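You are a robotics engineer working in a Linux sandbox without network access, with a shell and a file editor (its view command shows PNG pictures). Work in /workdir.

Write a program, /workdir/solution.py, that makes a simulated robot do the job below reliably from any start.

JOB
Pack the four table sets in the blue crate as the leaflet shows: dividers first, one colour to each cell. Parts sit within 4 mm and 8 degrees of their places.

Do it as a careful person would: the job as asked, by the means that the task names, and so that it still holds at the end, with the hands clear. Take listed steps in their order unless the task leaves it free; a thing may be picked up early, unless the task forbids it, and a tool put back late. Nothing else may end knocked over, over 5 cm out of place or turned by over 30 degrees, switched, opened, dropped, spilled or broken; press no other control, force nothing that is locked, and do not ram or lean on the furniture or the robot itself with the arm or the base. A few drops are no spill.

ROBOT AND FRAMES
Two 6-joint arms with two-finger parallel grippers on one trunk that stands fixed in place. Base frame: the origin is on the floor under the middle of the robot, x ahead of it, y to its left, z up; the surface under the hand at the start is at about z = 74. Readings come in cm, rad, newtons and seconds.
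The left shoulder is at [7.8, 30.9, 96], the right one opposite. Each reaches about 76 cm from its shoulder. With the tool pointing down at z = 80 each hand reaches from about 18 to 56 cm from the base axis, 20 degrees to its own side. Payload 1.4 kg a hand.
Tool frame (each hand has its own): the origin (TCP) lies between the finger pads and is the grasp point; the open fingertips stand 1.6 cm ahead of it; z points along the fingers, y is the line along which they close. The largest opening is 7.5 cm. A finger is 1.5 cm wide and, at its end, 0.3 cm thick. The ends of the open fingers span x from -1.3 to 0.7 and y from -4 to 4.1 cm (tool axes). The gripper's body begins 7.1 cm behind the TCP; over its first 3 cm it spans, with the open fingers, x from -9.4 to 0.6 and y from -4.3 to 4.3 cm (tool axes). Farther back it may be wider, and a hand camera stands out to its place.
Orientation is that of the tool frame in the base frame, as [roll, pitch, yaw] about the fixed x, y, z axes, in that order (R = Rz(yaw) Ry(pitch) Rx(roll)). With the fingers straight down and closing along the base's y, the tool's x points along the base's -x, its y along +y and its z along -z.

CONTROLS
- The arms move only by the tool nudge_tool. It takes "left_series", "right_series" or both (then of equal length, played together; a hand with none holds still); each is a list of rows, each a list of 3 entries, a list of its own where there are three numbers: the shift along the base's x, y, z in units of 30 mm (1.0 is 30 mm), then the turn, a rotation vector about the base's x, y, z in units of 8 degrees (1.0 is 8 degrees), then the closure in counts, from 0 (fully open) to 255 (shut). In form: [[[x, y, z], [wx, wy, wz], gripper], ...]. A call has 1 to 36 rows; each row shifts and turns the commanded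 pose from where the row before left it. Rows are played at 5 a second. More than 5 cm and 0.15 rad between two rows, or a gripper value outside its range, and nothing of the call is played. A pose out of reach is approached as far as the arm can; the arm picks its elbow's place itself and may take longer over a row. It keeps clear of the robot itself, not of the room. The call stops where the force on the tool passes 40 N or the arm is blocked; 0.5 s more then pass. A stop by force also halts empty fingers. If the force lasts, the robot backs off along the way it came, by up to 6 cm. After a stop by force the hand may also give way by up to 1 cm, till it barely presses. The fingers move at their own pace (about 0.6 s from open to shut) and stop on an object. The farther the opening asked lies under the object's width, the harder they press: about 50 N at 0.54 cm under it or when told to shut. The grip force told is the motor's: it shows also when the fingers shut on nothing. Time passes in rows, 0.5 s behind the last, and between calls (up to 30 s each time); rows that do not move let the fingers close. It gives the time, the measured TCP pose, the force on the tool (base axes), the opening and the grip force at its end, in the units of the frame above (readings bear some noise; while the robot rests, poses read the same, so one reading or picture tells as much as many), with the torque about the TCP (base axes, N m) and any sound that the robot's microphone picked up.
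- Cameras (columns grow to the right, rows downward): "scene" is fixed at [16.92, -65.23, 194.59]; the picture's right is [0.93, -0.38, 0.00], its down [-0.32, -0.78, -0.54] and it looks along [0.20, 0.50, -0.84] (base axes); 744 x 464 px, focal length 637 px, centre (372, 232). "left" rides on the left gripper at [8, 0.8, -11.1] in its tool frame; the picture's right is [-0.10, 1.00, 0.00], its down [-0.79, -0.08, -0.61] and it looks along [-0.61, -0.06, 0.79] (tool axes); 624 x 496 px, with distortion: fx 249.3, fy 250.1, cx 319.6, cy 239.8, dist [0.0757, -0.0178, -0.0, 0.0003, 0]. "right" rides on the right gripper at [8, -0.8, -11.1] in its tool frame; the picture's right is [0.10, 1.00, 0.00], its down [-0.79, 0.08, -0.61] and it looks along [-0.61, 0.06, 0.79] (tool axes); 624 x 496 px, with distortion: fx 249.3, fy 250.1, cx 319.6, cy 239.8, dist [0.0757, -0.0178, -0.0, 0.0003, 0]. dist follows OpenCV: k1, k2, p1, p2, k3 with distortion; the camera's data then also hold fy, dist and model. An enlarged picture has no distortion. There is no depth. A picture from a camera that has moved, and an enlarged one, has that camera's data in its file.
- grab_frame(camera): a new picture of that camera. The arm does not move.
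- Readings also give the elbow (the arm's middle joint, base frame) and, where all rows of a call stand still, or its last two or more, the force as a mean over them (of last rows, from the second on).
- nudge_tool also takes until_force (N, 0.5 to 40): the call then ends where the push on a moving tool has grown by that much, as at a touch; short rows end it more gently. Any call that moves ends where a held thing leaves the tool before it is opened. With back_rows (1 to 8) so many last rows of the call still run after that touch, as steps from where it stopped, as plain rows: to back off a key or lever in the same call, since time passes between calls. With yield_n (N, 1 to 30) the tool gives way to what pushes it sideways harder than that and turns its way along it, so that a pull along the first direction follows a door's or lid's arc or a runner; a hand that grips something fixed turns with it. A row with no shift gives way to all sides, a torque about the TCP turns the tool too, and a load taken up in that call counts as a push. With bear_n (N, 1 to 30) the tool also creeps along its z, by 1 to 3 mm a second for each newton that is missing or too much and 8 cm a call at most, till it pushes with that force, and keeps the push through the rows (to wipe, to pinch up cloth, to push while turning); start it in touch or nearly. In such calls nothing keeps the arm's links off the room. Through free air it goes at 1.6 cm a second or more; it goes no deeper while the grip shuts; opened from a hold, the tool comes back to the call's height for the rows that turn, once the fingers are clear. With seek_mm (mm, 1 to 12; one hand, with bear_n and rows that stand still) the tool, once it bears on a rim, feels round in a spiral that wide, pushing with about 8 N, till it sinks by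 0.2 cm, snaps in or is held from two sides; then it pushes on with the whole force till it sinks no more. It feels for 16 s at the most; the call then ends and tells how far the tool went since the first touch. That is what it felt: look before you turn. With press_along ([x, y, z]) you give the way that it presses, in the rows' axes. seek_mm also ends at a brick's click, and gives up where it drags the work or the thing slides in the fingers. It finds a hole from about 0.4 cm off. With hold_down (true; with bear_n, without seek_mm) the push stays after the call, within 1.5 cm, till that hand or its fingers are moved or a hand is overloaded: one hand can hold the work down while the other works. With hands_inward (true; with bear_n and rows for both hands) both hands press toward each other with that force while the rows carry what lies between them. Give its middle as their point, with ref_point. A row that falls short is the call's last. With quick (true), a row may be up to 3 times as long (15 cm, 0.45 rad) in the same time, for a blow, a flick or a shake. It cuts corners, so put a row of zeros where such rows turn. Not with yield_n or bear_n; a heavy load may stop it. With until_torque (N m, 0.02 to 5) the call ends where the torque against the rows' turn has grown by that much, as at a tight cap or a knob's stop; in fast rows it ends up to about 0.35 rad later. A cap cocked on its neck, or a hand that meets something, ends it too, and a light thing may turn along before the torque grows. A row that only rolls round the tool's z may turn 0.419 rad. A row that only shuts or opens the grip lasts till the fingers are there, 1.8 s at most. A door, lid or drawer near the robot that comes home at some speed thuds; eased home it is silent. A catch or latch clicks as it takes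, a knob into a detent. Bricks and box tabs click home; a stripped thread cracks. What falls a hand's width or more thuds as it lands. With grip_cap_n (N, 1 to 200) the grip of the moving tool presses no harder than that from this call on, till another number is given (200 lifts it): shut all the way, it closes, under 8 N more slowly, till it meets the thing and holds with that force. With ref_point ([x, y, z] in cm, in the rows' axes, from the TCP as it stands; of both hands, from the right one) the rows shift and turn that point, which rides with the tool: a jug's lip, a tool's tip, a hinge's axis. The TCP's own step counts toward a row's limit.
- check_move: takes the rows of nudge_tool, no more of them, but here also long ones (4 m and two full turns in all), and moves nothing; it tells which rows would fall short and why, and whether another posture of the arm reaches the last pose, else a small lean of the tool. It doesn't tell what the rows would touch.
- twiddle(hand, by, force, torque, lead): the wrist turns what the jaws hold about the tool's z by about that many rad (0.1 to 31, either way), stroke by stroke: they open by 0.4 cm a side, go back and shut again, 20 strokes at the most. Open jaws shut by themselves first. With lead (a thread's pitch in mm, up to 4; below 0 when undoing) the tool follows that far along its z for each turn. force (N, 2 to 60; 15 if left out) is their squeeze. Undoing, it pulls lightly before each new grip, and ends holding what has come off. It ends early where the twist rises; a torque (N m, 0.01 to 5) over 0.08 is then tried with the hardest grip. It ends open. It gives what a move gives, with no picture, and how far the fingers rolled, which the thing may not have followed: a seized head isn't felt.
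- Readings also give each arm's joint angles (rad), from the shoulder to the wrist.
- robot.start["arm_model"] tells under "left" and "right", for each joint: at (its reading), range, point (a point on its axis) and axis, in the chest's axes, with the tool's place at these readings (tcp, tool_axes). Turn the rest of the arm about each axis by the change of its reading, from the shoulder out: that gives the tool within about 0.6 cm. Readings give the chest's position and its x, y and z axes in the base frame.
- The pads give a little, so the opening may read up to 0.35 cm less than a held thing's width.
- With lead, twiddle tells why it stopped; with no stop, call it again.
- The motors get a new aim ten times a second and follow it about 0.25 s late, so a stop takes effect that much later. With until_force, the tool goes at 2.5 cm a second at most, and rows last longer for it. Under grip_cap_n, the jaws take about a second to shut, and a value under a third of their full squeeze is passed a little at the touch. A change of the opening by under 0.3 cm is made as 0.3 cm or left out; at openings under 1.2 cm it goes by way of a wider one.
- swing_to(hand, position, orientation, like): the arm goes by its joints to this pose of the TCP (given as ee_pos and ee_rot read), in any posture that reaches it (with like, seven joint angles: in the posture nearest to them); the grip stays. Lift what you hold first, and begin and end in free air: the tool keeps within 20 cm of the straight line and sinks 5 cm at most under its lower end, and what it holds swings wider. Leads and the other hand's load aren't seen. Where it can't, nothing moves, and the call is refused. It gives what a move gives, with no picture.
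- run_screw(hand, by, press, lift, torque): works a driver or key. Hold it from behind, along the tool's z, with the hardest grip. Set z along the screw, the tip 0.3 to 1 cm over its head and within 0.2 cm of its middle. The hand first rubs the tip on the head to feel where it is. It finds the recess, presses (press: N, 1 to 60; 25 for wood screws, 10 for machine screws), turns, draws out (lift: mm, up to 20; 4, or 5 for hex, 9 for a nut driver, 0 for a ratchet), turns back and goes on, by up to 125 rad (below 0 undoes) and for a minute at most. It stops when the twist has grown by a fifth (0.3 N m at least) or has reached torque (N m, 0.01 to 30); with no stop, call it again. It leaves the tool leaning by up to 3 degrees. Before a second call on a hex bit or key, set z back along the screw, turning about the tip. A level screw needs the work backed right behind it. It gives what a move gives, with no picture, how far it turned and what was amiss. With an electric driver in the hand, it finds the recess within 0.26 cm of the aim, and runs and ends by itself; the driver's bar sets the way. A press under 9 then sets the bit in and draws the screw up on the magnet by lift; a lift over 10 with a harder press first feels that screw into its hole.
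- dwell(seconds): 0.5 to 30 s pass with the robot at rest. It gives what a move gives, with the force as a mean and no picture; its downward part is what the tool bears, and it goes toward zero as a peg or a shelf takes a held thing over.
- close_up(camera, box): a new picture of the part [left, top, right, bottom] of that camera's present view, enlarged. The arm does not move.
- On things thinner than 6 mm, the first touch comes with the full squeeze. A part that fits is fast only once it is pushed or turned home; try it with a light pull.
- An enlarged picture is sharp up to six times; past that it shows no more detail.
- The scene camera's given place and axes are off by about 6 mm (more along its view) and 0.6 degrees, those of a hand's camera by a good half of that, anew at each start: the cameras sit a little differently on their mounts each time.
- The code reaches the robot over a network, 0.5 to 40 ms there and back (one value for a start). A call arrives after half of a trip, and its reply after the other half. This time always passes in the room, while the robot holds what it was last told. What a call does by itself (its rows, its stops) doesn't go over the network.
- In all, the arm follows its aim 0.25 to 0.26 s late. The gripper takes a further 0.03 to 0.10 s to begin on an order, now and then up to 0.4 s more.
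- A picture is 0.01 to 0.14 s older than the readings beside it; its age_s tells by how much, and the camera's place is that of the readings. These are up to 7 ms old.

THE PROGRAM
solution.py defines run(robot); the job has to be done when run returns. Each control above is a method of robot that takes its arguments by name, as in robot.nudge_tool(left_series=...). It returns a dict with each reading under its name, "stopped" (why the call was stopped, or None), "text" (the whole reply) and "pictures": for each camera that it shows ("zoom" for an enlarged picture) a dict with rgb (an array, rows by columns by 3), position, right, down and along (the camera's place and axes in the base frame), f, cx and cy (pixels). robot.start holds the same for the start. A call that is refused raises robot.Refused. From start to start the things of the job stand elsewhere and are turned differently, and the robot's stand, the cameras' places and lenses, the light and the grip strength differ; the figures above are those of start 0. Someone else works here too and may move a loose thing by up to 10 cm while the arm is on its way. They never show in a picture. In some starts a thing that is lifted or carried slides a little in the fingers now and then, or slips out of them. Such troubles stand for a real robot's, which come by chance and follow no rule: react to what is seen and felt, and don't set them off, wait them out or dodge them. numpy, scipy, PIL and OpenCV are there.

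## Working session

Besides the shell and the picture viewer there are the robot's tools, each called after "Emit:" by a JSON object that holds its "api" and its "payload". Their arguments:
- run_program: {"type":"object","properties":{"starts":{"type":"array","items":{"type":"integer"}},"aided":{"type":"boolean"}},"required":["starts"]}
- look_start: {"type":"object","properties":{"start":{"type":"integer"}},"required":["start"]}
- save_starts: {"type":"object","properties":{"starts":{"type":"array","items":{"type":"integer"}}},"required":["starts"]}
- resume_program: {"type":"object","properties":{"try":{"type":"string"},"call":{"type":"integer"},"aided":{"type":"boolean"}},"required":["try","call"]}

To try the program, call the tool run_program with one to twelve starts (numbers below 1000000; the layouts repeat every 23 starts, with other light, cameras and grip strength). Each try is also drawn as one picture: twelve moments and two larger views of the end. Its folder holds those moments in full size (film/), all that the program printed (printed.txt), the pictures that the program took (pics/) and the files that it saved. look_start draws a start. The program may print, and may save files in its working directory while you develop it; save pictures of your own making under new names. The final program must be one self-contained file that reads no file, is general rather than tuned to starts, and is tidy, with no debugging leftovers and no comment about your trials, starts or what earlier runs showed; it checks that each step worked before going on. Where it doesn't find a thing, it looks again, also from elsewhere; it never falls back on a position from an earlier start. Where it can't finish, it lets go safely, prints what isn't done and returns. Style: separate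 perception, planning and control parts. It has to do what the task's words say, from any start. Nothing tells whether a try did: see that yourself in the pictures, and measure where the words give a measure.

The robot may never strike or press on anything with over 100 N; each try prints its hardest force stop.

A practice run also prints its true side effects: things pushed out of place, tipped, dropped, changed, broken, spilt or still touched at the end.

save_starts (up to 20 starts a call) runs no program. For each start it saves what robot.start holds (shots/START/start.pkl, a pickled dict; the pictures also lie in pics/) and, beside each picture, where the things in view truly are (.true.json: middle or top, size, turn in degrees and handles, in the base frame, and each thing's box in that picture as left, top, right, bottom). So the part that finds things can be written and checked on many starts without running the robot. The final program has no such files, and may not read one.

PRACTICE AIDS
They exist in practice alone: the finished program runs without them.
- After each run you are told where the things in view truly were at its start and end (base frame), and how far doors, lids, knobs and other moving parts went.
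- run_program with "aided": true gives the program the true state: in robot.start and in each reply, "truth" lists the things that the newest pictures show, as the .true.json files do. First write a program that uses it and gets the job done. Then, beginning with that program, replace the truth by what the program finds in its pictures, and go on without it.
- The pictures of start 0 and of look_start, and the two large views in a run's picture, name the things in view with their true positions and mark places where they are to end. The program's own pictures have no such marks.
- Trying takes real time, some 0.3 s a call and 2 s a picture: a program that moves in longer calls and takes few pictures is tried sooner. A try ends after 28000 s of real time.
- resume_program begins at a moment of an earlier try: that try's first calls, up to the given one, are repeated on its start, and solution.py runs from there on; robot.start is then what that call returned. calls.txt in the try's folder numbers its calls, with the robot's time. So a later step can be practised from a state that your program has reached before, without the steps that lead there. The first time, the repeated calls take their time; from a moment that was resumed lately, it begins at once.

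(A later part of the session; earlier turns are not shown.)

```bash
cd /workdir; cat src/f_control.py; cat src/z_dev.py; cat dev/build.sh
```

```text
# ======================================================================================================
# CONTROL
# ======================================================================================================

class Setback(Exception):
    """A move or a step did not work out. It may be tried again."""


class Drive:
    """Commands for one arm. Friction makes each joint rest short of its command, so the command leads the goal."""
    LEAST_TURN = 0.0012

    def __init__(self, hand):
        self.hand, self.command, self.closure = hand, hand.reading, 0
        self.in_step = False
        self.heading = np.zeros(6)
        self.friction = np.ones((2, 6))

    def usual_lead(self, q):
        torques = abs(gravity_torques(self.hand.name, q))
        return np.array([4.5, 2.0, 6.0, 8.5, 9.0, 9.0]) / 1000 + torques * np.array([0, 2.0, 2.0, 7.0, 10.0, 0]) / 1000

    def commands_along(self, path):
        """The commands under which the readings follow a path. A joint that is to stay is eased off."""
        commands, reached, lead = [], self.hand.reading, self.command - self.hand.reading
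        limit = self.usual_lead(reached) * np.where(abs(path - reached).max(axis=0) > self.LEAST_TURN, 2.5, 0.5)
        lead = np.clip(lead, -limit, limit)
        for q in path:
            moving = abs(q - reached) > self.LEAST_TURN
            self.heading = np.where(moving, np.sign(q - reached), self.heading)
            needed = self.usual_lead(q) * np.where(self.heading > 0, *self.friction)
            sticking = self.heading * lead - abs(q - self.hand.reading) / 4
            lead, reached = np.where(moving, [self.heading * np.maximum(needed, sticking), q], [lead, reached])
            commands.append(np.clip(reached + lead, JOINT_LOW, JOINT_HIGH))
        return commands

    def learn(self, before):
        """Learns the friction from how far the joints that have just moved rest behind their command."""
        q = self.hand.reading
        share = np.clip(self.heading * (self.command - q) / self.usual_lead(q), 0.3, 2.5)
        for row, sign in zip(self.friction, (1, -1)):
            row += 0.25 * (share - row) * ((self.heading == sign) & (sign * (q - before) > 0.004))

    def rows(self, commands, stride):
        """Rows for nudge_tool that pass through the commands, moving by about stride in each."""
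        poses = [tool_at(self.hand.name, q) for q in [self.command] + commands]
        steps = [twist_between(*pair) for pair in zip(poses, poses[1:])]
        lengths = np.cumsum([0] + [max(np.linalg.norm(step[:3]), 32 * np.linalg.norm(step[3:])) + 1e-6 for step in steps])
        count = math.ceil(lengths[-1] / stride) + (3 if lengths[-1] > 2 * stride else 0)
        paces = np.minimum(np.minimum(np.arange(1, count + 1) / 2, np.arange(count, 0, -1) ** 1.5 / 6), 1)
        rows, last = [], poses[0]
        for length in np.cumsum(paces) / paces.sum() * lengths[-1]:
            q = [np.interp(length, lengths, joint) for joint in np.transpose([self.command] + commands)]
            pose = tool_at(self.hand.name, q)
            rows.append([((pose[:3, 3] - last[:3, 3]) / 3).tolist(),
                         (rotation_vector(pose @ inverse(last)) / (8 * DEG)).tolist(), self.closure])
            last = pose
        self.command = commands[-1]
        return rows

    def pause(self, count):
        return [[[0, 0, 0], [0, 0, 0], self.closure]] * count


class Rig:
    """The robot's controls, in terms of true poses."""

    def __init__(self, robot, world):
        self.robot, self.world = robot, world
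        self.drives = {hand: Drive(hand) for hand in world.hands.values()}
        self.lenses = {camera: (np.array(picture['rgb'].shape[1::-1]), picture['f'], (picture['cx'], picture['cy']))
                       for camera, picture in robot.start['pictures'].items()}

    def call(self, control, **arguments):
        try:
            reply = getattr(self.robot, control)(**arguments)
        except self.robot.Refused as refusal:
            for drive in self.drives.values():
                drive.in_step = False
            raise Setback(f'{control} was refused: {refusal}') from refusal
        self.world.read(reply, {hand: drive.command for hand, drive in self.drives.items()})
        return reply

    def picture(self, camera, target=None, radius=0.0):
        """A new view without distortion: the whole field, or enlarged round a target."""
        size, focal, centre = self.lenses[camera]
        middle, half = size / 2, size / 2
        if target is not None:
            point = apply(inverse(self.world.cameras[camera].pose), target)
            half = half * np.clip(radius * focal / point[2] / half[1], 1 / 6, 1)
            middle = np.clip(point[:2] / point[2] * focal + centre, half, size - half)
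        reply = self.robot.close_up(camera=camera, box=np.concatenate([middle - half, middle + half]).round(2).tolist())
        return self.world.view(camera, reply['pictures']['zoom'])

    def get_in_step(self, hand):
        """Makes the arm's command known, by sending the arm to where it is. It must be in free air."""
        drive = self.drives[hand]
        if not drive.in_step:
            drive.command = np.clip(hand.reading, JOINT_LOW, JOINT_HIGH)
            pose = tool_at(hand.name, drive.command)
            with contextlib.suppress(Setback):
                self.call('swing_to', hand=hand.name, position=pose[:3, 3].tolist(),
                          orientation=Rotation.from_matrix(pose[:3, :3]).as_euler('xyz').tolist())
            drive.in_step = True

    def play(self, hand, rows):
        drive = self.drives[hand]
        for first in range(0, len(rows), 36):
            reply = self.call('nudge_tool', **{f'{hand.name}_series': rows[first:first + 36]})
            if reply['stopped'] or 'out of reach' in reply['text']:
                drive.command, drive.in_step = hand.reading, False
                raise Setback(f'the {hand.name} arm was stopped: ' + (reply['stopped'] or 'out of reach'))

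    def follow(self, hand, path, stride):
        """Moves along joint readings and waits till the arm rests."""
        self.get_in_step(hand)
        drive = self.drives[hand]
        self.play(hand, drive.rows(drive.commands_along(path), stride) + drive.pause(3))

    def fly(self, hand, path):
        """Moves briskly through free air, where the joints' lag tells their friction."""
        before = hand.reading
        self.follow(hand, path, 3.6)
        self.drives[hand].learn(before)

    def line(self, hand, *goals, stride=1.5):
        """Moves the tool straight from pose to pose."""
        path = []
        for start, end in zip((hand.pose,) + goals, goals):
            twist = twist_between(start, end)
            count = math.ceil(max(np.linalg.norm(twist[:3]), 20 * np.linalg.norm(twist[3:])) / 0.4 + 1e-9)
            path += [hand.reading_for(start @ from_twist(twist * k / count)) for k in range(1, count + 1)]
        self.follow(hand, path, stride)

    def withdraw(self, hand):
        """Draws open fingers off a part."""
        self.line(hand, moved(hand.pose, 5 * way_out(hand.pose)))

    def aim(self, hand, points, frame, targets, tolerances):
        """Trims the wrist till the shoulder alone can lower points that ride with the tool onto their targets.

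        The wrist makes the finest steps. Targets and their tolerances are given along the axes of a frame."""
        weights, reluctance = 1 / np.ravel(tolerances), np.diag([1e4, 0, 1e4, 10, 10, 30])
        for patience in np.linspace(1, 2, 8):
            rates = np.vstack([frame[:3, :3].T @ hand.rates(point) for point in points]) * weights[:, None]
            misses = (targets - apply(inverse(frame) @ hand.pose, points)).ravel() * weights
            trim = np.linalg.solve(rates.T @ rates + reluctance ** 2, rates.T @ misses) * (0, 0, 0, 1, 1, 1)
            if abs(rates @ trim).reshape(-1, 3)[:, :2].max() < patience:
                break
            self.follow(hand, [hand.reading + trim], 3.0)

    def lower(self, hand, point, height, tolerance):
        """Takes a point that rides with the tool down to a height, by the shoulder alone, in two pushes at most."""
        for _ in range(2):
            above = apply(hand.pose, point)[2] - height
            if above > tolerance:
                self.follow(hand, [hand.reading - above / hand.rates(point)[2, 1] * np.eye(6)[1]], 0.6)

    def set_gap(self, hand, gap):
        """Sets the opening that the fingers take in the next move."""
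        self.drives[hand].closure = round(255 * (1 - gap / FULL_GAP))

    def grip(self, hand, gap):
        """Eases the arm off whatever it presses on, and then moves the fingers."""
        self.get_in_step(hand)
        drive = self.drives[hand]
        easing = drive.rows(drive.commands_along([hand.reading]), 3.0)
        self.set_gap(hand, gap)
        self.play(hand, easing + drive.pause(2))


# ---- development hooks ----
import pickle as _pk, time as _tm, traceback as _tb
np.set_printoptions(precision=2, suppress=True, linewidth=200)
_F = None; _EV = []; _S = dict(n=0, t=0, truth={}, ids={}, agree={})
def _log(*a): print('%4d %6.1f' % (_S['n'], _S['t']), *a, file=_F, flush=True)
def _id(t): return _S['ids'].setdefault(t, len(_S['ids']))
def _nm(t): return '%s%s%d' % (t.colour[0], t.kind[:3], _id(t))
def _tw(a, b): return twist_between(a, b) * [10, 10, 10, 57.3, 57.3, 57.3]
class _Proxy:
    def __init__(s, r): s._r = r; s.start = r.start; s.Refused = r.Refused
    def __getattr__(s, name):
        def f(**k):
            r = getattr(s._r, name)(**k); _S['n'] += 1; _S['t'] = r.get('time', _S['t'])
            if not r.get('pictures'): _S['truth'] = {}
            elif r.get('truth'):
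                T = r['truth']; T = T.get('things') if isinstance(T, dict) else T
                _S['truth'].update({(x['name'], tuple(x['centre'])): x for x in T if 'centre' in x})
            W = ('sound', 'heard', 'thud', 'click', 'out of reach', 'stop')
            if r.get('stopped') or any(w in r['text'] for w in W[:-1]): _log('TEXT', r['stopped'], [l for l in r['text'].split('\n') if any(w in l for w in W)])
            return r
        return f
def _wrap(cls, name):
    def deco(f):
        orig = getattr(cls, name); setattr(cls, name, lambda *a, **k: f(orig, *a, **k))
    return deco
@_wrap(World, 'read')
def _(o, w, reply, commands=None): o(w, reply, commands); _S['reply'] = reply
@_wrap(World, 'view')
def _(o, w, camera, picture):
    v = o(w, camera, picture); v.n = _S['n']; _S['k'] = v.k = _S.get('k', -1) + 1; return v
def _dump(name, w, views, extra=None):
    _pk.dump((w, [(v.k, v.n, v.camera, v.pose, v.robot) for v in views], extra), open(name, 'wb'))
@_wrap(World, 'observe')
def _(o, w, views, t, *a):
    if t is w.crate: _dump('w%03d.pkl' % _S['n'], w, views, (_S.get('focus'), list(_S['truth'].values())))
    return o(w, views, t, *a)
@_wrap(World, 'discover')
def _(o, w, views, *a): _dump('d%03d.pkl' % _S['n'], w, views, a); return o(w, views, *a)
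def _truth_rel(w, t):
    T = list(_S['truth'].values())
    for x in T:
        if x['name'] == 'blue crate': _S['crate'] = shift(*x['centre'][:2], 74) @ turn('z', (x['yaw'] + 90) * DEG)
    if 'crate' not in _S: return ''
    est = apply(inverse(w.crate.pose) @ t.pose, t.shape.middle)
    c = [(apply(inverse(_S['crate']), x['centre']), x) for x in T if x['name'].startswith(t.colour) and x['name'].endswith(t.kind)]
    c = [e for e in c if np.linalg.norm(e[0] - est) < 6]
    return 'true-est %s tilt %s/%.0f' % (((c[0][0] - est) * 10).round(1), c[0][1]['tilt'], tilt_of(t.pose) / DEG) if c else ''
@_wrap(Scout, 'look')
def _(o, p, cams, f=None, *a, **k):
    w = p.world; before = f and f.local; c0 = w.crate.pose
    views, res = o(p, cams, f, *a, **k); s = ''
    for v in views:
        s += ' ' + v.camera[0] + ':' + ','.join('%d/%d' % w.agreement([v], t) for t in (w.crate, f) if t)
        im = cv2.resize(np.clip(v.rgb[:, :, ::-1] * 1.3, 0, 255).astype(np.uint8), None, fx=1.5, fy=1.5, interpolation=cv2.INTER_CUBIC)
        for t in w.things:
            pose = inverse(v.pose) @ t.pose
            if not v.contains(apply(pose, t.shape.cloud[::10])).any(): continue
            u = (v.project(apply(pose, visible_outline(v, t, pose, w.blockers(v, t, pose)).points)) + .5) * 1.5 - .5
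            for q in u: cv2.circle(im, (int(q[0] * 16), int(q[1] * 16)), 10, (255, 0, 255), -1, cv2.LINE_AA, 4)
        cv2.putText(im, str(v.n), (5, 20), 0, .7, (0, 255, 255), 2); cv2.imwrite('ov%03d.jpg' % v.n, im)
    ends = ''
    if f and f.kind == 'divider' and f.parent: ends = (apply(inverse(w.crate.pose) @ f.pose, [12.7 * X, -12.7 * X]) - (0, 0, 4.6)).ravel().round(2)
    _log('look', res, s, *(('| d', _tw(before, f.local).round(1), _truth_rel(w, f), ends) if f else ()))
    return views, res
@_wrap(Rig, 'follow')
def _(o, rig, h, path, *a, **k):
    q0 = h.reading.copy(); o(rig, h, path, *a, **k); _EV.append(('follow', _S['n'], h.name, q0, path[-1], rig.drives[h].command, h.reading.copy(), rig.drives[h].heading.copy()))
    a, b, c = (tool_at(h.name, q) for q in (q0, path[-1], h.reading))
    _log('  move', h.name[0], (b - a)[:3, 3], 'miss', ((c - b)[:3, 3] * 10).round(1), 'dq', ((h.reading - path[-1]) * 1000).round().astype(int), 'F', np.round(_S['reply'][h.name + '_force']).astype(int), h.gap)
@_wrap(Rig, 'grip')
def _(o, rig, h, gap): o(rig, h, gap); _log('  grip', round(gap, 2), '->', h.gap, h.grip_force)
@_wrap(Handler, 'pick')
def _(o, p, t, hold):
    _S['focus'] = t; _log('PICK', _nm(t), hold.hand.name, 'cost %.1f' % hold.cost, t.pose[:3, 3], 'off %.1f tilt %.0f lean %.0f elbow %.2f' % (hold.grasp.holding[0, 3], 180 - tilt_of(hold.grasp.holding) / DEG, math.asin(hold.tool[2, 1]) / DEG, hold.hand.reading_for(hold.tool)[2])); return o(p, t, hold)
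@_wrap(Handler, 'put_down')
def _(o, p, t, goal, hold):
    _log('PUT', _nm(t), goal.local[:3, 3], 'cost %.1f elbow %.2f' % (hold.cost, hold.hand.reading_for(hold.tool)[2])); r = o(p, t, goal, hold)
    _log('PLACED', _nm(t), ((t.pose - goal.pose)[:3, 3] * 10).round(1), 'tilt %.1f misfit %.2f' % (tilt_of(t.local) / DEG, misfit(t, goal)), _truth_rel(p.world, t)); return r
@_wrap(Scout, 'discover')
def _(o, p, r, wanted):
    old = list(p.world.things); o(p, r, wanted); _log('FOUND', len(p.world.things), *['%s %s' % (_nm(t), t.pose[:3, 3].round(1)) for t in p.world.things if t not in old], 'MISSING', dict(p.world.missing(wanted)))
@_wrap(Setback, '__init__')
def _(o, e, *a):
    o(e, *a); _log('SETBACK', *a); _S['sb'] = _S.get('sb', 0) + 1
    if _S['sb'] > _MAXSB: raise RuntimeError('too many setbacks')
_MAXSB = 2
@_wrap(Packer, 'stand_back')
def _(o, p):
    o(p); _log('FINAL', *['%s%s:%.2f/%d' % (q.colour[0], q.kind[:3], min([misfit(t, q) for t in p.world.of_kind(q.kind, q.colour)] + [99]), q.attempts) for q in p.places])
@_wrap(Packer, 'fill_one')
def _(o, p, *a, **k):
    if sum(q.attempts for q in p.places) > 4 + _MAXSB + sum(q.attempts > 0 for q in p.places): raise RuntimeError('too many redos')
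    r, p.rig.robot = p.rig.robot, None; _pk.dump((p, _S['ids']), open('ck%03d.pkl' % _S['n'], 'wb')); p.rig.robot = r
    return o(p, *a, **k)
class _U(_pk.Unpickler):
    def find_class(s, m, n): return globals()[n] if n in globals() and not m.startswith(('numpy', 'scipy', 'coll')) else super().find_class(m, n)
@_wrap(Packer, '__init__')
def _(o, p, robot):
    if robot.start['time'] == 0: return o(p, robot)
    name = open('/workdir/dev/resume.txt').read().split(); q, _S['ids'] = _U(open('/workdir/runs/%s/ck%03d.pkl' % (name[0], int(name[1])), 'rb')).load()
    vars(p).update(vars(q)); p.rig.robot = robot; _S['n'] = int(name[1]); _S['resumed'] = True
@_wrap(Packer, 'get_bearings')
def _(o, p): _S.get('resumed') or o(p)
_run = run
def run(robot):
    global _F; _F = open('log.txt', 'w'); t0 = _tm.time()
    import sys, types
    if __name__ not in sys.modules or vars(sys.modules[__name__]) is not globals():
        m = sys.modules[__name__] = types.ModuleType(__name__); vars(m).update(globals())
    try: _run(_Proxy(robot))
    except Exception: _log(_tb.format_exc()); print(_tb.format_exc()[-400:])
    finally: _pk.dump((None, _EV), open('events.pkl', 'wb')); print('real %.0f s cpu %.0f' % (_tm.time() - t0, _tm.process_time()))
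cd /workdir; if [ "$1" = final ]; then cat src/[a-y]_*.py > solution.py; else cat src/[a-z]_*.py $1 > solution.py; fi; python3 -c "import solution"; wc -l solution.py
```

```bash
cd /workdir; cat src/e_planning.py
```

```text
# ======================================================================================================
# PLANNING
# ======================================================================================================

LIFT, CRUISING_Z = 6.5, TABLE_Z + 17.5
FINGERS_DOWN = turn('y', math.pi)
FINGER_APEX, FINGER_WEDGE = np.array([FINGER_FRONT, 0, 2.73]), 41.4 * DEG

# ------------------------------------------------------------------------------------------------------
# The leaflet: where each part belongs, in the crate's axes
# ------------------------------------------------------------------------------------------------------

ALLOWED_DISTANCE, ALLOWED_ANGLE = 0.4, 8 * DEG
CELL_COLOURS = {(1, 1): 'green', (1, -1): 'white', (-1, 1): 'white', (-1, -1): 'green'}
FOOT_HEIGHTS = {'dish': Crate.FLOOR, 'bowl': Crate.FLOOR + 0.5, 'cup': Crate.FLOOR + 1.3}


class Place(Frame):
    def __init__(self, crate, kind, colour, local):
        super().__init__(local, crate)
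        self.kind, self.colour, self.attempts = kind, colour, 0


def leaflet_steps(crate):
    """The places to be filled, step by step."""
    steps = [[Place(crate, 'divider', 'yellow', shift(z=Crate.FLOOR) @ turn('z', 90 * DEG))],
             [Place(crate, 'divider', 'red', shift(z=Crate.FLOOR))]]
    for kind, height in FOOT_HEIGHTS.items():
        steps.append([Place(crate, kind, colour, shift(x * Crate.CELL, y * Crate.CELL, height))
                      for (x, y), colour in CELL_COLOURS.items()])
    steps.append([Place(crate, 'spoon', colour,
                        shift(x * Crate.POCKET, y * Crate.POCKET, Crate.FLOOR) @ turn('z', math.atan2(y, x)))
                  for (x, y), colour in CELL_COLOURS.items()])
    return steps


def symmetries(thing):
    """The turns about its z that leave a thing looking the same."""
    count = 24 if thing.round else 2 if thing.kind == 'divider' else 1
    return [turn('z', 2 * math.pi * k / count) for k in range(count)]


def misfit(thing, place):
    """How far a thing is off a place, as a share of what the job allows."""
    offset = inverse(place.pose) @ thing.pose
    distance = np.linalg.norm(apply(offset, thing.shape.middle) - thing.shape.middle)
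    angle = min(np.linalg.norm(rotation_vector(offset @ spin)) for spin in symmetries(thing))
    return max(distance / ALLOWED_DISTANCE, (tilt_of(offset) if thing.round else angle) / ALLOWED_ANGLE)


# ------------------------------------------------------------------------------------------------------
# Grasps
# ------------------------------------------------------------------------------------------------------

# The tool's pose in a part's axes as the fingers close and once they have squared the part; the gap that they come
# with, hold at and leave with; how much less than the best the grasp is liked for taking the part and for setting it
# down; and how the part stands in its place when it is let go.
Grasp = namedtuple('Grasp', 'closing holding entry_gap width exit_gap take_cost set_cost release', defaults=[np.eye(4)])
FLIPS = np.eye(4), turn('z', math.pi)


def degrees(*values):
    return np.array(values) * DEG


def pinch(depth, tilt):
    """The tool reaching down over an edge that runs along x, tilted along the edge toward its camera."""
    apex_depth = depth + 1.33 * math.cos(tilt - 24 * DEG)
    sideways = apex_depth * (math.tan(tilt) + math.tan(tilt - FINGER_WEDGE)) / 2
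    return shift(sideways, 0, -apex_depth) @ FINGERS_DOWN @ turn('y', -tilt) @ shift(*-FINGER_APEX)


def tilt_cost(tilt):
    return ((tilt - 8 * DEG) / (30 * DEG)) ** 2


def divider_grasps():
    """Pinches of the top edge. Where the arm can't stand upright, the fingers close on the strip at a lean."""
    for offset, tilt, lean in itertools.product((2.5, -2.5, -5, -7.5, -10), degrees(8, 22, 35, 45),
                                                degrees(*np.arange(-25, 26, 2.5))):
        depth = 1.9 if abs(lean) < 12 * DEG else 1.4
        closing = (shift(offset, 0, 4.2 - depth) @ turn('x', lean) @ shift(0, depth * math.sin(lean) / 2, depth)
                   @ pinch(depth, tilt))
        yield Grasp(closing, shift(offset, 0, 4.2) @ pinch(depth, tilt), 2.2 + abs(lean), 0.3, 1.8,
                    tilt_cost(tilt) / 3 + (offset / 15) ** 2 + (lean / (6 * DEG)) ** 2,
                    1.5 * tilt_cost(tilt) + (offset / 7) ** 2)


def spoon_grasps():
    """Pinches of the head, between its hollow and its back or from edge to edge."""
    for tilt, flip in itertools.product(degrees(-10, 5, 20, 35, 50, 62), FLIPS):
        reach = flip @ FINGERS_DOWN @ turn('y', -tilt)
        pose = shift(0.35, 0, 10.2) @ turn('z', 90 * DEG) @ reach @ shift(0.9, 0, 0.9)
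        yield Grasp(pose, pose, 3.2, 1.1, 2.6, 0, tilt_cost(tilt))
        pose = shift(-0.1, 0, 10.2) @ reach @ shift(0.7, 0, 0)
        yield Grasp(pose, pose, 5.8, 3.8, 5.2, 1.5, tilt_cost(tilt))


def cup_grasps(shape):
    for tilt in degrees(0, 12, 24, 35, 44, 50, 55):
        pose = shift(z=shape.rim_z) @ pinch(1.3, tilt)
        yield Grasp(pose, pose, FULL_GAP, 5.7, 6.8, tilt_cost(tilt) / 2, tilt_cost(tilt) ** 2)


def wall_grasps(shape, flare, depth, raises):
    """Pinches of a flared wall. The fingers may need their side of the vessel raised to have room in a cell."""
    rim, foot = shift(0, shape.rim_radius, shape.rim_z), shift(y=-shape.wall[0, 0])
    for tilt, flip, upright, raised in itertools.product(degrees(5, 20, 32), FLIPS, (0, 0.4, 0.8), raises):
        closing, holding = (rim @ turn('x', -lean) @ flip @ pinch(depth, tilt) for lean in ((1 - upright) * flare, flare))
        yield Grasp(closing, holding, 1.9, 0.5, 2.3 if raised else 1.5, upright + upright ** 2,
                    tilt_cost(tilt) + (raised - raises[0]) / (10 * DEG), foot @ turn('x', raised) @ inverse(foot))


GRASPS = {'divider': list(divider_grasps()), 'spoon': list(spoon_grasps()), 'cup': list(cup_grasps(SHAPES['cup'])),
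          'bowl': list(wall_grasps(SHAPES['bowl'], 10 * DEG, 1.7, degrees(0))),
          'dish': list(wall_grasps(SHAPES['dish'], 33 * DEG, 1.1, degrees(15, 22)))}


# ------------------------------------------------------------------------------------------------------
# Free space
# ------------------------------------------------------------------------------------------------------

class Obstacles:
    """Points to keep clear of, above the table."""

    def __init__(self, bodies, clouds=()):
        self.points = np.concatenate([apply(pose, shape.cloud) for pose, shape in bodies] + list(clouds))
        self.tree = KDTree(self.points)

    def clearance(self, bodies, limit=2.0):
        """The least distance of (pose, shape) pairs from everything, up to a limit."""
        for pose, shape in bodies:
            limit = min(limit, (shape.corners @ pose[2, :3]).min() + pose[2, 3] - TRAY_Z)
            near = self.tree.query_ball_point(apply(pose, shape.middle), shape.radius + max(limit, 0))
            if near and limit > 0:
                points = apply(inverse(pose), self.points[near])
                limit = min(solid.distance(points, limit) for solid in shape.solids)
        return limit

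    def arm_clearance(self, hand, q, gap, load=None, limit=2.0):
        """The clearance of an arm, also from its own base, and of the thing that it holds."""
        bodies = hand.bodies(q, gap)
        if load is not None:
            bodies.insert(0, (bodies[2][0] @ load.local, load.shape))
        corners = np.concatenate([apply(pose, shape.corners) for pose, shape in bodies[:-3]]) - arm_base(hand.name)
        return self.clearance(bodies, min(limit, np.hypot(corners[:, 0], corners[:, 1]).min() - 10))


def surroundings_of(world, ignored=(), arms=()):
    """The things, the robot's shelf, the leaflet that leans back behind the crate, and some arms as they stand."""
    clouds = [box(np.arange(SHELF[0][1], 12, -1), np.arange(*SHELF[1]), np.linspace(*SHELF[2], 5))]
    if world.crate is not None:
        y, z = np.meshgrid(np.arange(-24, 24.1), np.arange(36.0))
        foot = world.crate.pose[0, 3] + Crate.HALF + 1
        foot = min(foot + 4, max([foot] + [apply(thing.pose, thing.shape.corners)[:, 0].max()
                                           for thing in world.things if thing.parent is None]))
        clouds.append(np.stack([foot + 0.3 * z, world.crate.pose[1, 3] + y, TABLE_Z + z], axis=2).reshape(-1, 3))
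    return Obstacles([(thing.pose, thing.shape) for thing in world.things if thing not in ignored]
                     + [body for hand in arms for body in hand.bodies(hand.reading, hand.gap)], clouds)


def plan_path(hand, surroundings, goal, gap, load=None):
    """Joint readings that lead to a goal, arching up and drawing in no more than it takes to keep clear."""
    start = hand.reading
    shares = np.linspace(0, 1, 3 + int(max(abs(goal - start) * (50, 45, 35, 25, 18, 16)) / 1.5))
    wanted = 0.9 * min(surroundings.arm_clearance(hand, q, gap, load) for q in (start, goal))
    wanted = wanted + (1.8 - wanted) * ramp(np.minimum(shares, 1 - shares) * len(shares), 1, 5)
    arch = np.sin(ramp(np.minimum(shares, 1 - shares), 0, 0.25) * math.pi / 2)
    best = -math.inf, None
    for rise, fold in ((0, 0), (0.06, 0), (0.12, 0), (0.2, 0), (0.08, 0.3), (0.12, -0.3), (0.2, 0.3), (0.35, 0),
                       (0.35, -0.3), (0.35, 0.4), (0.2, 0.7), (0.5, 0.7)):
        detour = np.array([0, -rise - fold / 2, fold, rise - fold / 2, 0, 0])
        path = np.clip(start + shares[:, None] * (goal - start) + arch[:, None] * detour, JOINT_LOW, JOINT_HIGH)
        spare = 0.0
        for q, distance in zip(path[1:-1], wanted[1:-1]):
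            spare = min(spare, surroundings.arm_clearance(hand, q, gap, load) - distance)
            if spare <= best[0]:
                break
        if spare > best[0]:
            best = spare, path
        if spare >= 0:
            break
    return best[1]


# ------------------------------------------------------------------------------------------------------
# Routes: from where a part is to where it belongs
# ------------------------------------------------------------------------------------------------------

# A grasp as one hand applies it somewhere, with the tool's pose in the room.
Hold = namedtuple('Hold', 'cost hand grasp tool', defaults=[None] * 3)
# The holds with which a part is taken and then set down at a stop. With different hands, it is handed over.
Route = namedtuple('Route', 'cost take put stop', defaults=[None] * 3)
# A handover: the pose of the giver's tool in the room, that of the taker's on the part, and the taker's next hold.
Meeting = namedtuple('Meeting', 'giving taking put')
NO_HOLD, NO_ROUTE = Hold(math.inf), Route(math.inf)
REGRIP_COST = 2.0
MEETING_POSES = [shift(37, 0, CRUISING_Z) @ turn('z', yaw) @ turn('x', lean) for yaw, lean
                 in itertools.product(degrees(*range(0, 360, 18)), degrees(0, -20, 20, -45, 45, -70, 70))]


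def by_cost(options):
    return sorted((option for option in options if option[0] < math.inf), key=lambda option: option[0])


def way_out(tool):
    """The direction in which fingers leave a part: as near to straight up as the plane between them allows."""
    return unit(Z - tool[2, 1] * tool[:3, 1])


def way_up(thing, tool):
    """The direction in which a part is drawn from its place."""
    return Z if thing.round else way_out(tool)


def posture_cost(hand, tool, approaches):
    """How awkward a tool pose and the ways to it are; infinite if impossible. A straight arm can't be aimed well."""
    room, elbow = 1.0, math.pi
    for approach in (0 * Z, *approaches):
        q = hand.reading_for(moved(tool, approach))
        room, elbow = min(room, joint_room(q)), min(elbow, q[2])
        if room < 0.035:
            return math.inf
    return 1.5 * ramp(room, 0.3, 0.035) ** 2 + 10 * ramp(elbow, 0.95, 0.4) ** 2


class Router:
    """Plans how one thing gets from where it is to a goal."""

    def __init__(self, world, thing):
        self.hands, self.thing, self.spins = list(world.hands.values()), thing, symmetries(thing)
        self.surroundings = surroundings_of(world, [thing])
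        self.grasps = sorted(GRASPS[thing.kind], key=lambda grasp: grasp.take_cost + grasp.set_cost)

    def best_route(self, goal, rests):
        """The route to a goal, or to one of some rests if it pays to get a new grasp there."""
        best = self.direct(self.thing, goal)
        for rest in rests if best.cost > 2 * REGRIP_COST else ():
            limit = min(best.cost, 50) - REGRIP_COST
            first = self.direct(self.thing, rest, 0.1, Route(limit))
            second = self.direct(rest, goal, 1.0, Route(limit - first.cost))
            if second.take:
                best = first._replace(cost=first.cost + second.cost + REGRIP_COST)
        return self.from_hand_to_hand(goal, best) if self.thing.kind == 'divider' else best

    def direct(self, start, goal, care=1.0, best=NO_ROUTE):
        """The best route with one grasp, if it beats the best so far; care tells how much accuracy matters."""
        for grasp, hand in itertools.product(self.grasps, self.hands):
            if grasp.take_cost + care * grasp.set_cost < best.cost:
                take = self.taking(hand, grasp, start)
                if take.cost + care * grasp.set_cost < best.cost:
                    put = self.setting(hand, grasp, goal, care)
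                    if take.cost + put.cost < best.cost:
                        best = Route(take.cost + put.cost, take, put, goal)
        return best

    def from_hand_to_hand(self, goal, best):
        """The best route with a handover, if it beats the best so far."""
        for giver, taker in itertools.permutations(self.hands):
            takes = by_cost(self.taking(giver, grasp, self.thing) for grasp in self.grasps
                            if grasp.take_cost + REGRIP_COST < best.cost)
            puts = self.receivable(taker, goal) if takes else []
            for take in takes:
                meeting = self.meeting(giver, take.grasp.holding,
                                       [put for put in puts if take.cost + put.cost + REGRIP_COST < best.cost])
                if meeting:
                    best = Route(take.cost + meeting.put.cost + REGRIP_COST, take, meeting.put, goal)
        return best

    def taking(self, hand, grasp, start):
        if start is self.thing and start.holder:
            held = hand is start.holder and grasp is start.grasp
            return Hold(grasp.take_cost, hand, grasp, hand.pose) if held else NO_HOLD
        tools = [start.pose @ spin @ grasp.closing for spin in self.spins]
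        return self.best_hold(hand, grasp, tools, grasp.entry_gap, grasp.take_cost)

    def setting(self, hand, grasp, goal, care=1.0):
        tools = [goal.pose @ spin @ grasp.release @ grasp.holding for spin in self.spins]
        return self.best_hold(hand, grasp, tools, grasp.exit_gap, care * grasp.set_cost)

    def best_hold(self, hand, grasp, tools, gap, grasp_cost):
        """The best of several tool poses, by posture and by clearance."""
        best, clear = NO_HOLD, self.surroundings.clearance
        for cost, tool in by_cost((posture_cost(hand, tool, (LIFT * way_up(self.thing, tool), 4 * way_out(tool))), tool)
                                  for tool in tools):
            if cost + grasp_cost >= best.cost:
                break
            bodies = hand.bodies(hand.reading_for(tool), gap)
            clearance = min(clear(bodies[:2], 1.0), clear(bodies[2:]) / 2 - 0.15)
            cost += grasp_cost + 3 * ramp(clearance, 0.8, 0.0) ** 2
            if clearance > 0.02 and cost < best.cost:
                best = Hold(cost, hand, grasp, tool)
        return best

    def receivable(self, taker, goal):
        """The holds at a goal whose grasps suit a thing that the other hand holds fast."""
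        return by_cost(self.setting(taker, grasp, goal) for grasp in self.grasps
                       if np.allclose(grasp.closing, grasp.holding))

    def meeting(self, giver, holding, puts):
        """The handover for the first of some holds that allows one; holding is the giver's pose on the thing."""
        given = Obstacles(giver.head(shift(z=200) @ holding, 2.0))
        for put, spin in itertools.product(puts, self.spins):
            grips = {giver: holding, put.hand: spin @ put.grasp.holding}
            if given.clearance(put.hand.head(shift(z=200) @ grips[put.hand], put.grasp.entry_gap), 4.0) < 3.5:
                continue
            for _, pose in by_cost((self.meeting_cost(pose, grips), pose) for pose in MEETING_POSES):
                one, other = (hand.bodies(hand.reading_for(pose @ grip), 2.0) for hand, grip in grips.items())
                if min(Obstacles(one).clearance(other, 4.0), self.surroundings.clearance(one + other, 4.0)) > 3:
                    return Meeting(pose @ holding, grips[put.hand], put)
        return None

    @staticmethod
    def meeting_cost(pose, grips):
        cost = 0.3 * tilt_of(pose)
        for hand, grip in grips.items():
            if cost < math.inf:
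                cost += posture_cost(hand, pose @ grip, [LIFT * way_out(pose @ grip)])
        return cost


Pair = namedtuple('Pair', 'cost thing place')


def cheapest_pairs(world, things, places):
    """Shares like things out among their places. One that is at a place already stays there."""
    costs = np.zeros((len(things), len(places)))
    for (i, thing), (j, place) in itertools.product(enumerate(things), enumerate(places)):
        there = np.linalg.norm((thing.pose - place.pose)[:2, 3]) < 4
        costs[i, j] = -30 if there else min(12, Router(world, thing).direct(thing, place).cost)
    return [Pair(costs[i, j], things[i], places[j]) for i, j in zip(*linear_sum_assignment(costs))]


# ------------------------------------------------------------------------------------------------------
# Postures to look from
# ------------------------------------------------------------------------------------------------------

# The line of sight that passes clear of the fingers, as the z axis of a frame on the tool.
SIGHT = shift(8.0, 0, -11.1) @ turn('y', -14 * DEG)


def folded(outward):
    return np.array([-outward * DEG, -0.25, 1.95, 0.95, math.pi / 2, 0])


def lookouts():
    """Drawn-in postures from which the hands' cameras scan the table, for as long as nothing on it is known."""
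    return [(name, folded(outward))
            for name, outward in (('left', -20), ('left', 0), ('left', -45), ('right', -40), ('left', 25), ('right', -10))]


@functools.cache
def high_postures(name):
    """A stock of postures high above the table, each with the frame of its line of sight."""
    postures = RANDOM.uniform((-1.3, -0.5, 0.7, 0.3, 0.5, -1.8), (1.1, 0.9, 2.3, 1.33, 2.65, 1.8), (25000, 6))
    tools = np.array([tool_at(name, q) for q in postures])
    high = tools[:, 2, 3] > CRUISING_Z
    return postures[high], tools[high] @ SIGHT


def sight_postures(hand, target, distances, aside):
    """Readings at which a hand's camera has a target at most an angle aside, each with the camera's place."""
    postures, eyes = high_postures(hand.name)
    seen = np.einsum('nji,nj->ni', eyes[:, :3, :3], target - eyes[:, :3, 3])
    facing = (abs(unit(seen)[:, :2]) < np.sin([5 * DEG, aside])).all(axis=1)
    facing &= (distances[0] < seen[:, 2]) & (seen[:, 2] < distances[1])
    return [(q - hand.excess(q), eye[:3, 3]) for q, eye in zip(postures[facing], eyes[facing])]


def viewpoint(hand, surroundings, target, used):
    """A posture from which a hand's camera sees a target: steeply, and unlike the used ones."""
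    def cost(option):
        q, eye = option
        novelty = min([np.linalg.norm((q - other) * (1.5, 1, 1, 1, 1, 0.5)) for other in used] + [1.0])
        return 0.4 / (novelty + 0.01) - 2.5 * unit(eye - target)[2] + 0.1 * np.linalg.norm(q - hand.reading)

    options = sorted(sight_postures(hand, target, (29, 42), 14 * DEG), key=cost)
    return next((q for q, _ in options if surroundings.arm_clearance(hand, q, FULL_GAP, limit=4) > 3.5), None)


def watching_posture(world, hand, worker, postures, target):
    """A posture from which a hand watches a target, clear of the other arm on its way through some postures.

    It should look across the worker's own line of sight, past the worker, and not block the scene camera's view."""
    way = [q for start, end in zip([worker.reading] + postures, postures) for q in np.linspace(start, end, 5)]
    busy = Obstacles([body for q in way for body in worker.bodies(q, FULL_GAP)[2:]])
    surroundings = surroundings_of(world)
    probes, across = target + box((-5, 5), (-5, 5), (0,)), tool_at(worker.name, postures[-1])[:3, 1]

    def hidden(eye, arm, q):
        return behind(probes - eye, triangles_from(shift(*eye), arm.bodies(q, FULL_GAP)[2:]), 0).mean()

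    def view_cost(q, eye):
        sight = unit(eye - target)
        return (np.linalg.norm(eye - target) / 50 - sight[2] + ramp(abs(sight @ across), 0.45, 0)
                + hidden(eye, worker, postures[-1]) + 0.15 * np.linalg.norm(q - hand.reading)
                + 0.4 * (q is not hand.reading))

    options = sight_postures(hand, target, (36, 65), 25 * DEG)
    if (abs(unit(apply(inverse(hand.pose @ SIGHT), target)) - Z) < (0.2, 0.55, 0.2)).all():
        options.append((hand.reading, (hand.pose @ SIGHT)[:3, 3]))
    best = math.inf, folded(70)
    for cost, q in sorted(((view_cost(*option), option[0]) for option in options), key=lambda option: option[0]):
        if cost < best[0] and surroundings.arm_clearance(hand, q, FULL_GAP, limit=4) > 3:
            room = busy.clearance(hand.bodies(q, FULL_GAP), 13)
            cost += ramp(room, 13, 7) + 0.7 * hidden(world.cameras['scene'].pose[:3, 3], hand, q)
            if room > 7 and cost < best[0]:
                best = cost, q
    return best[1]
```

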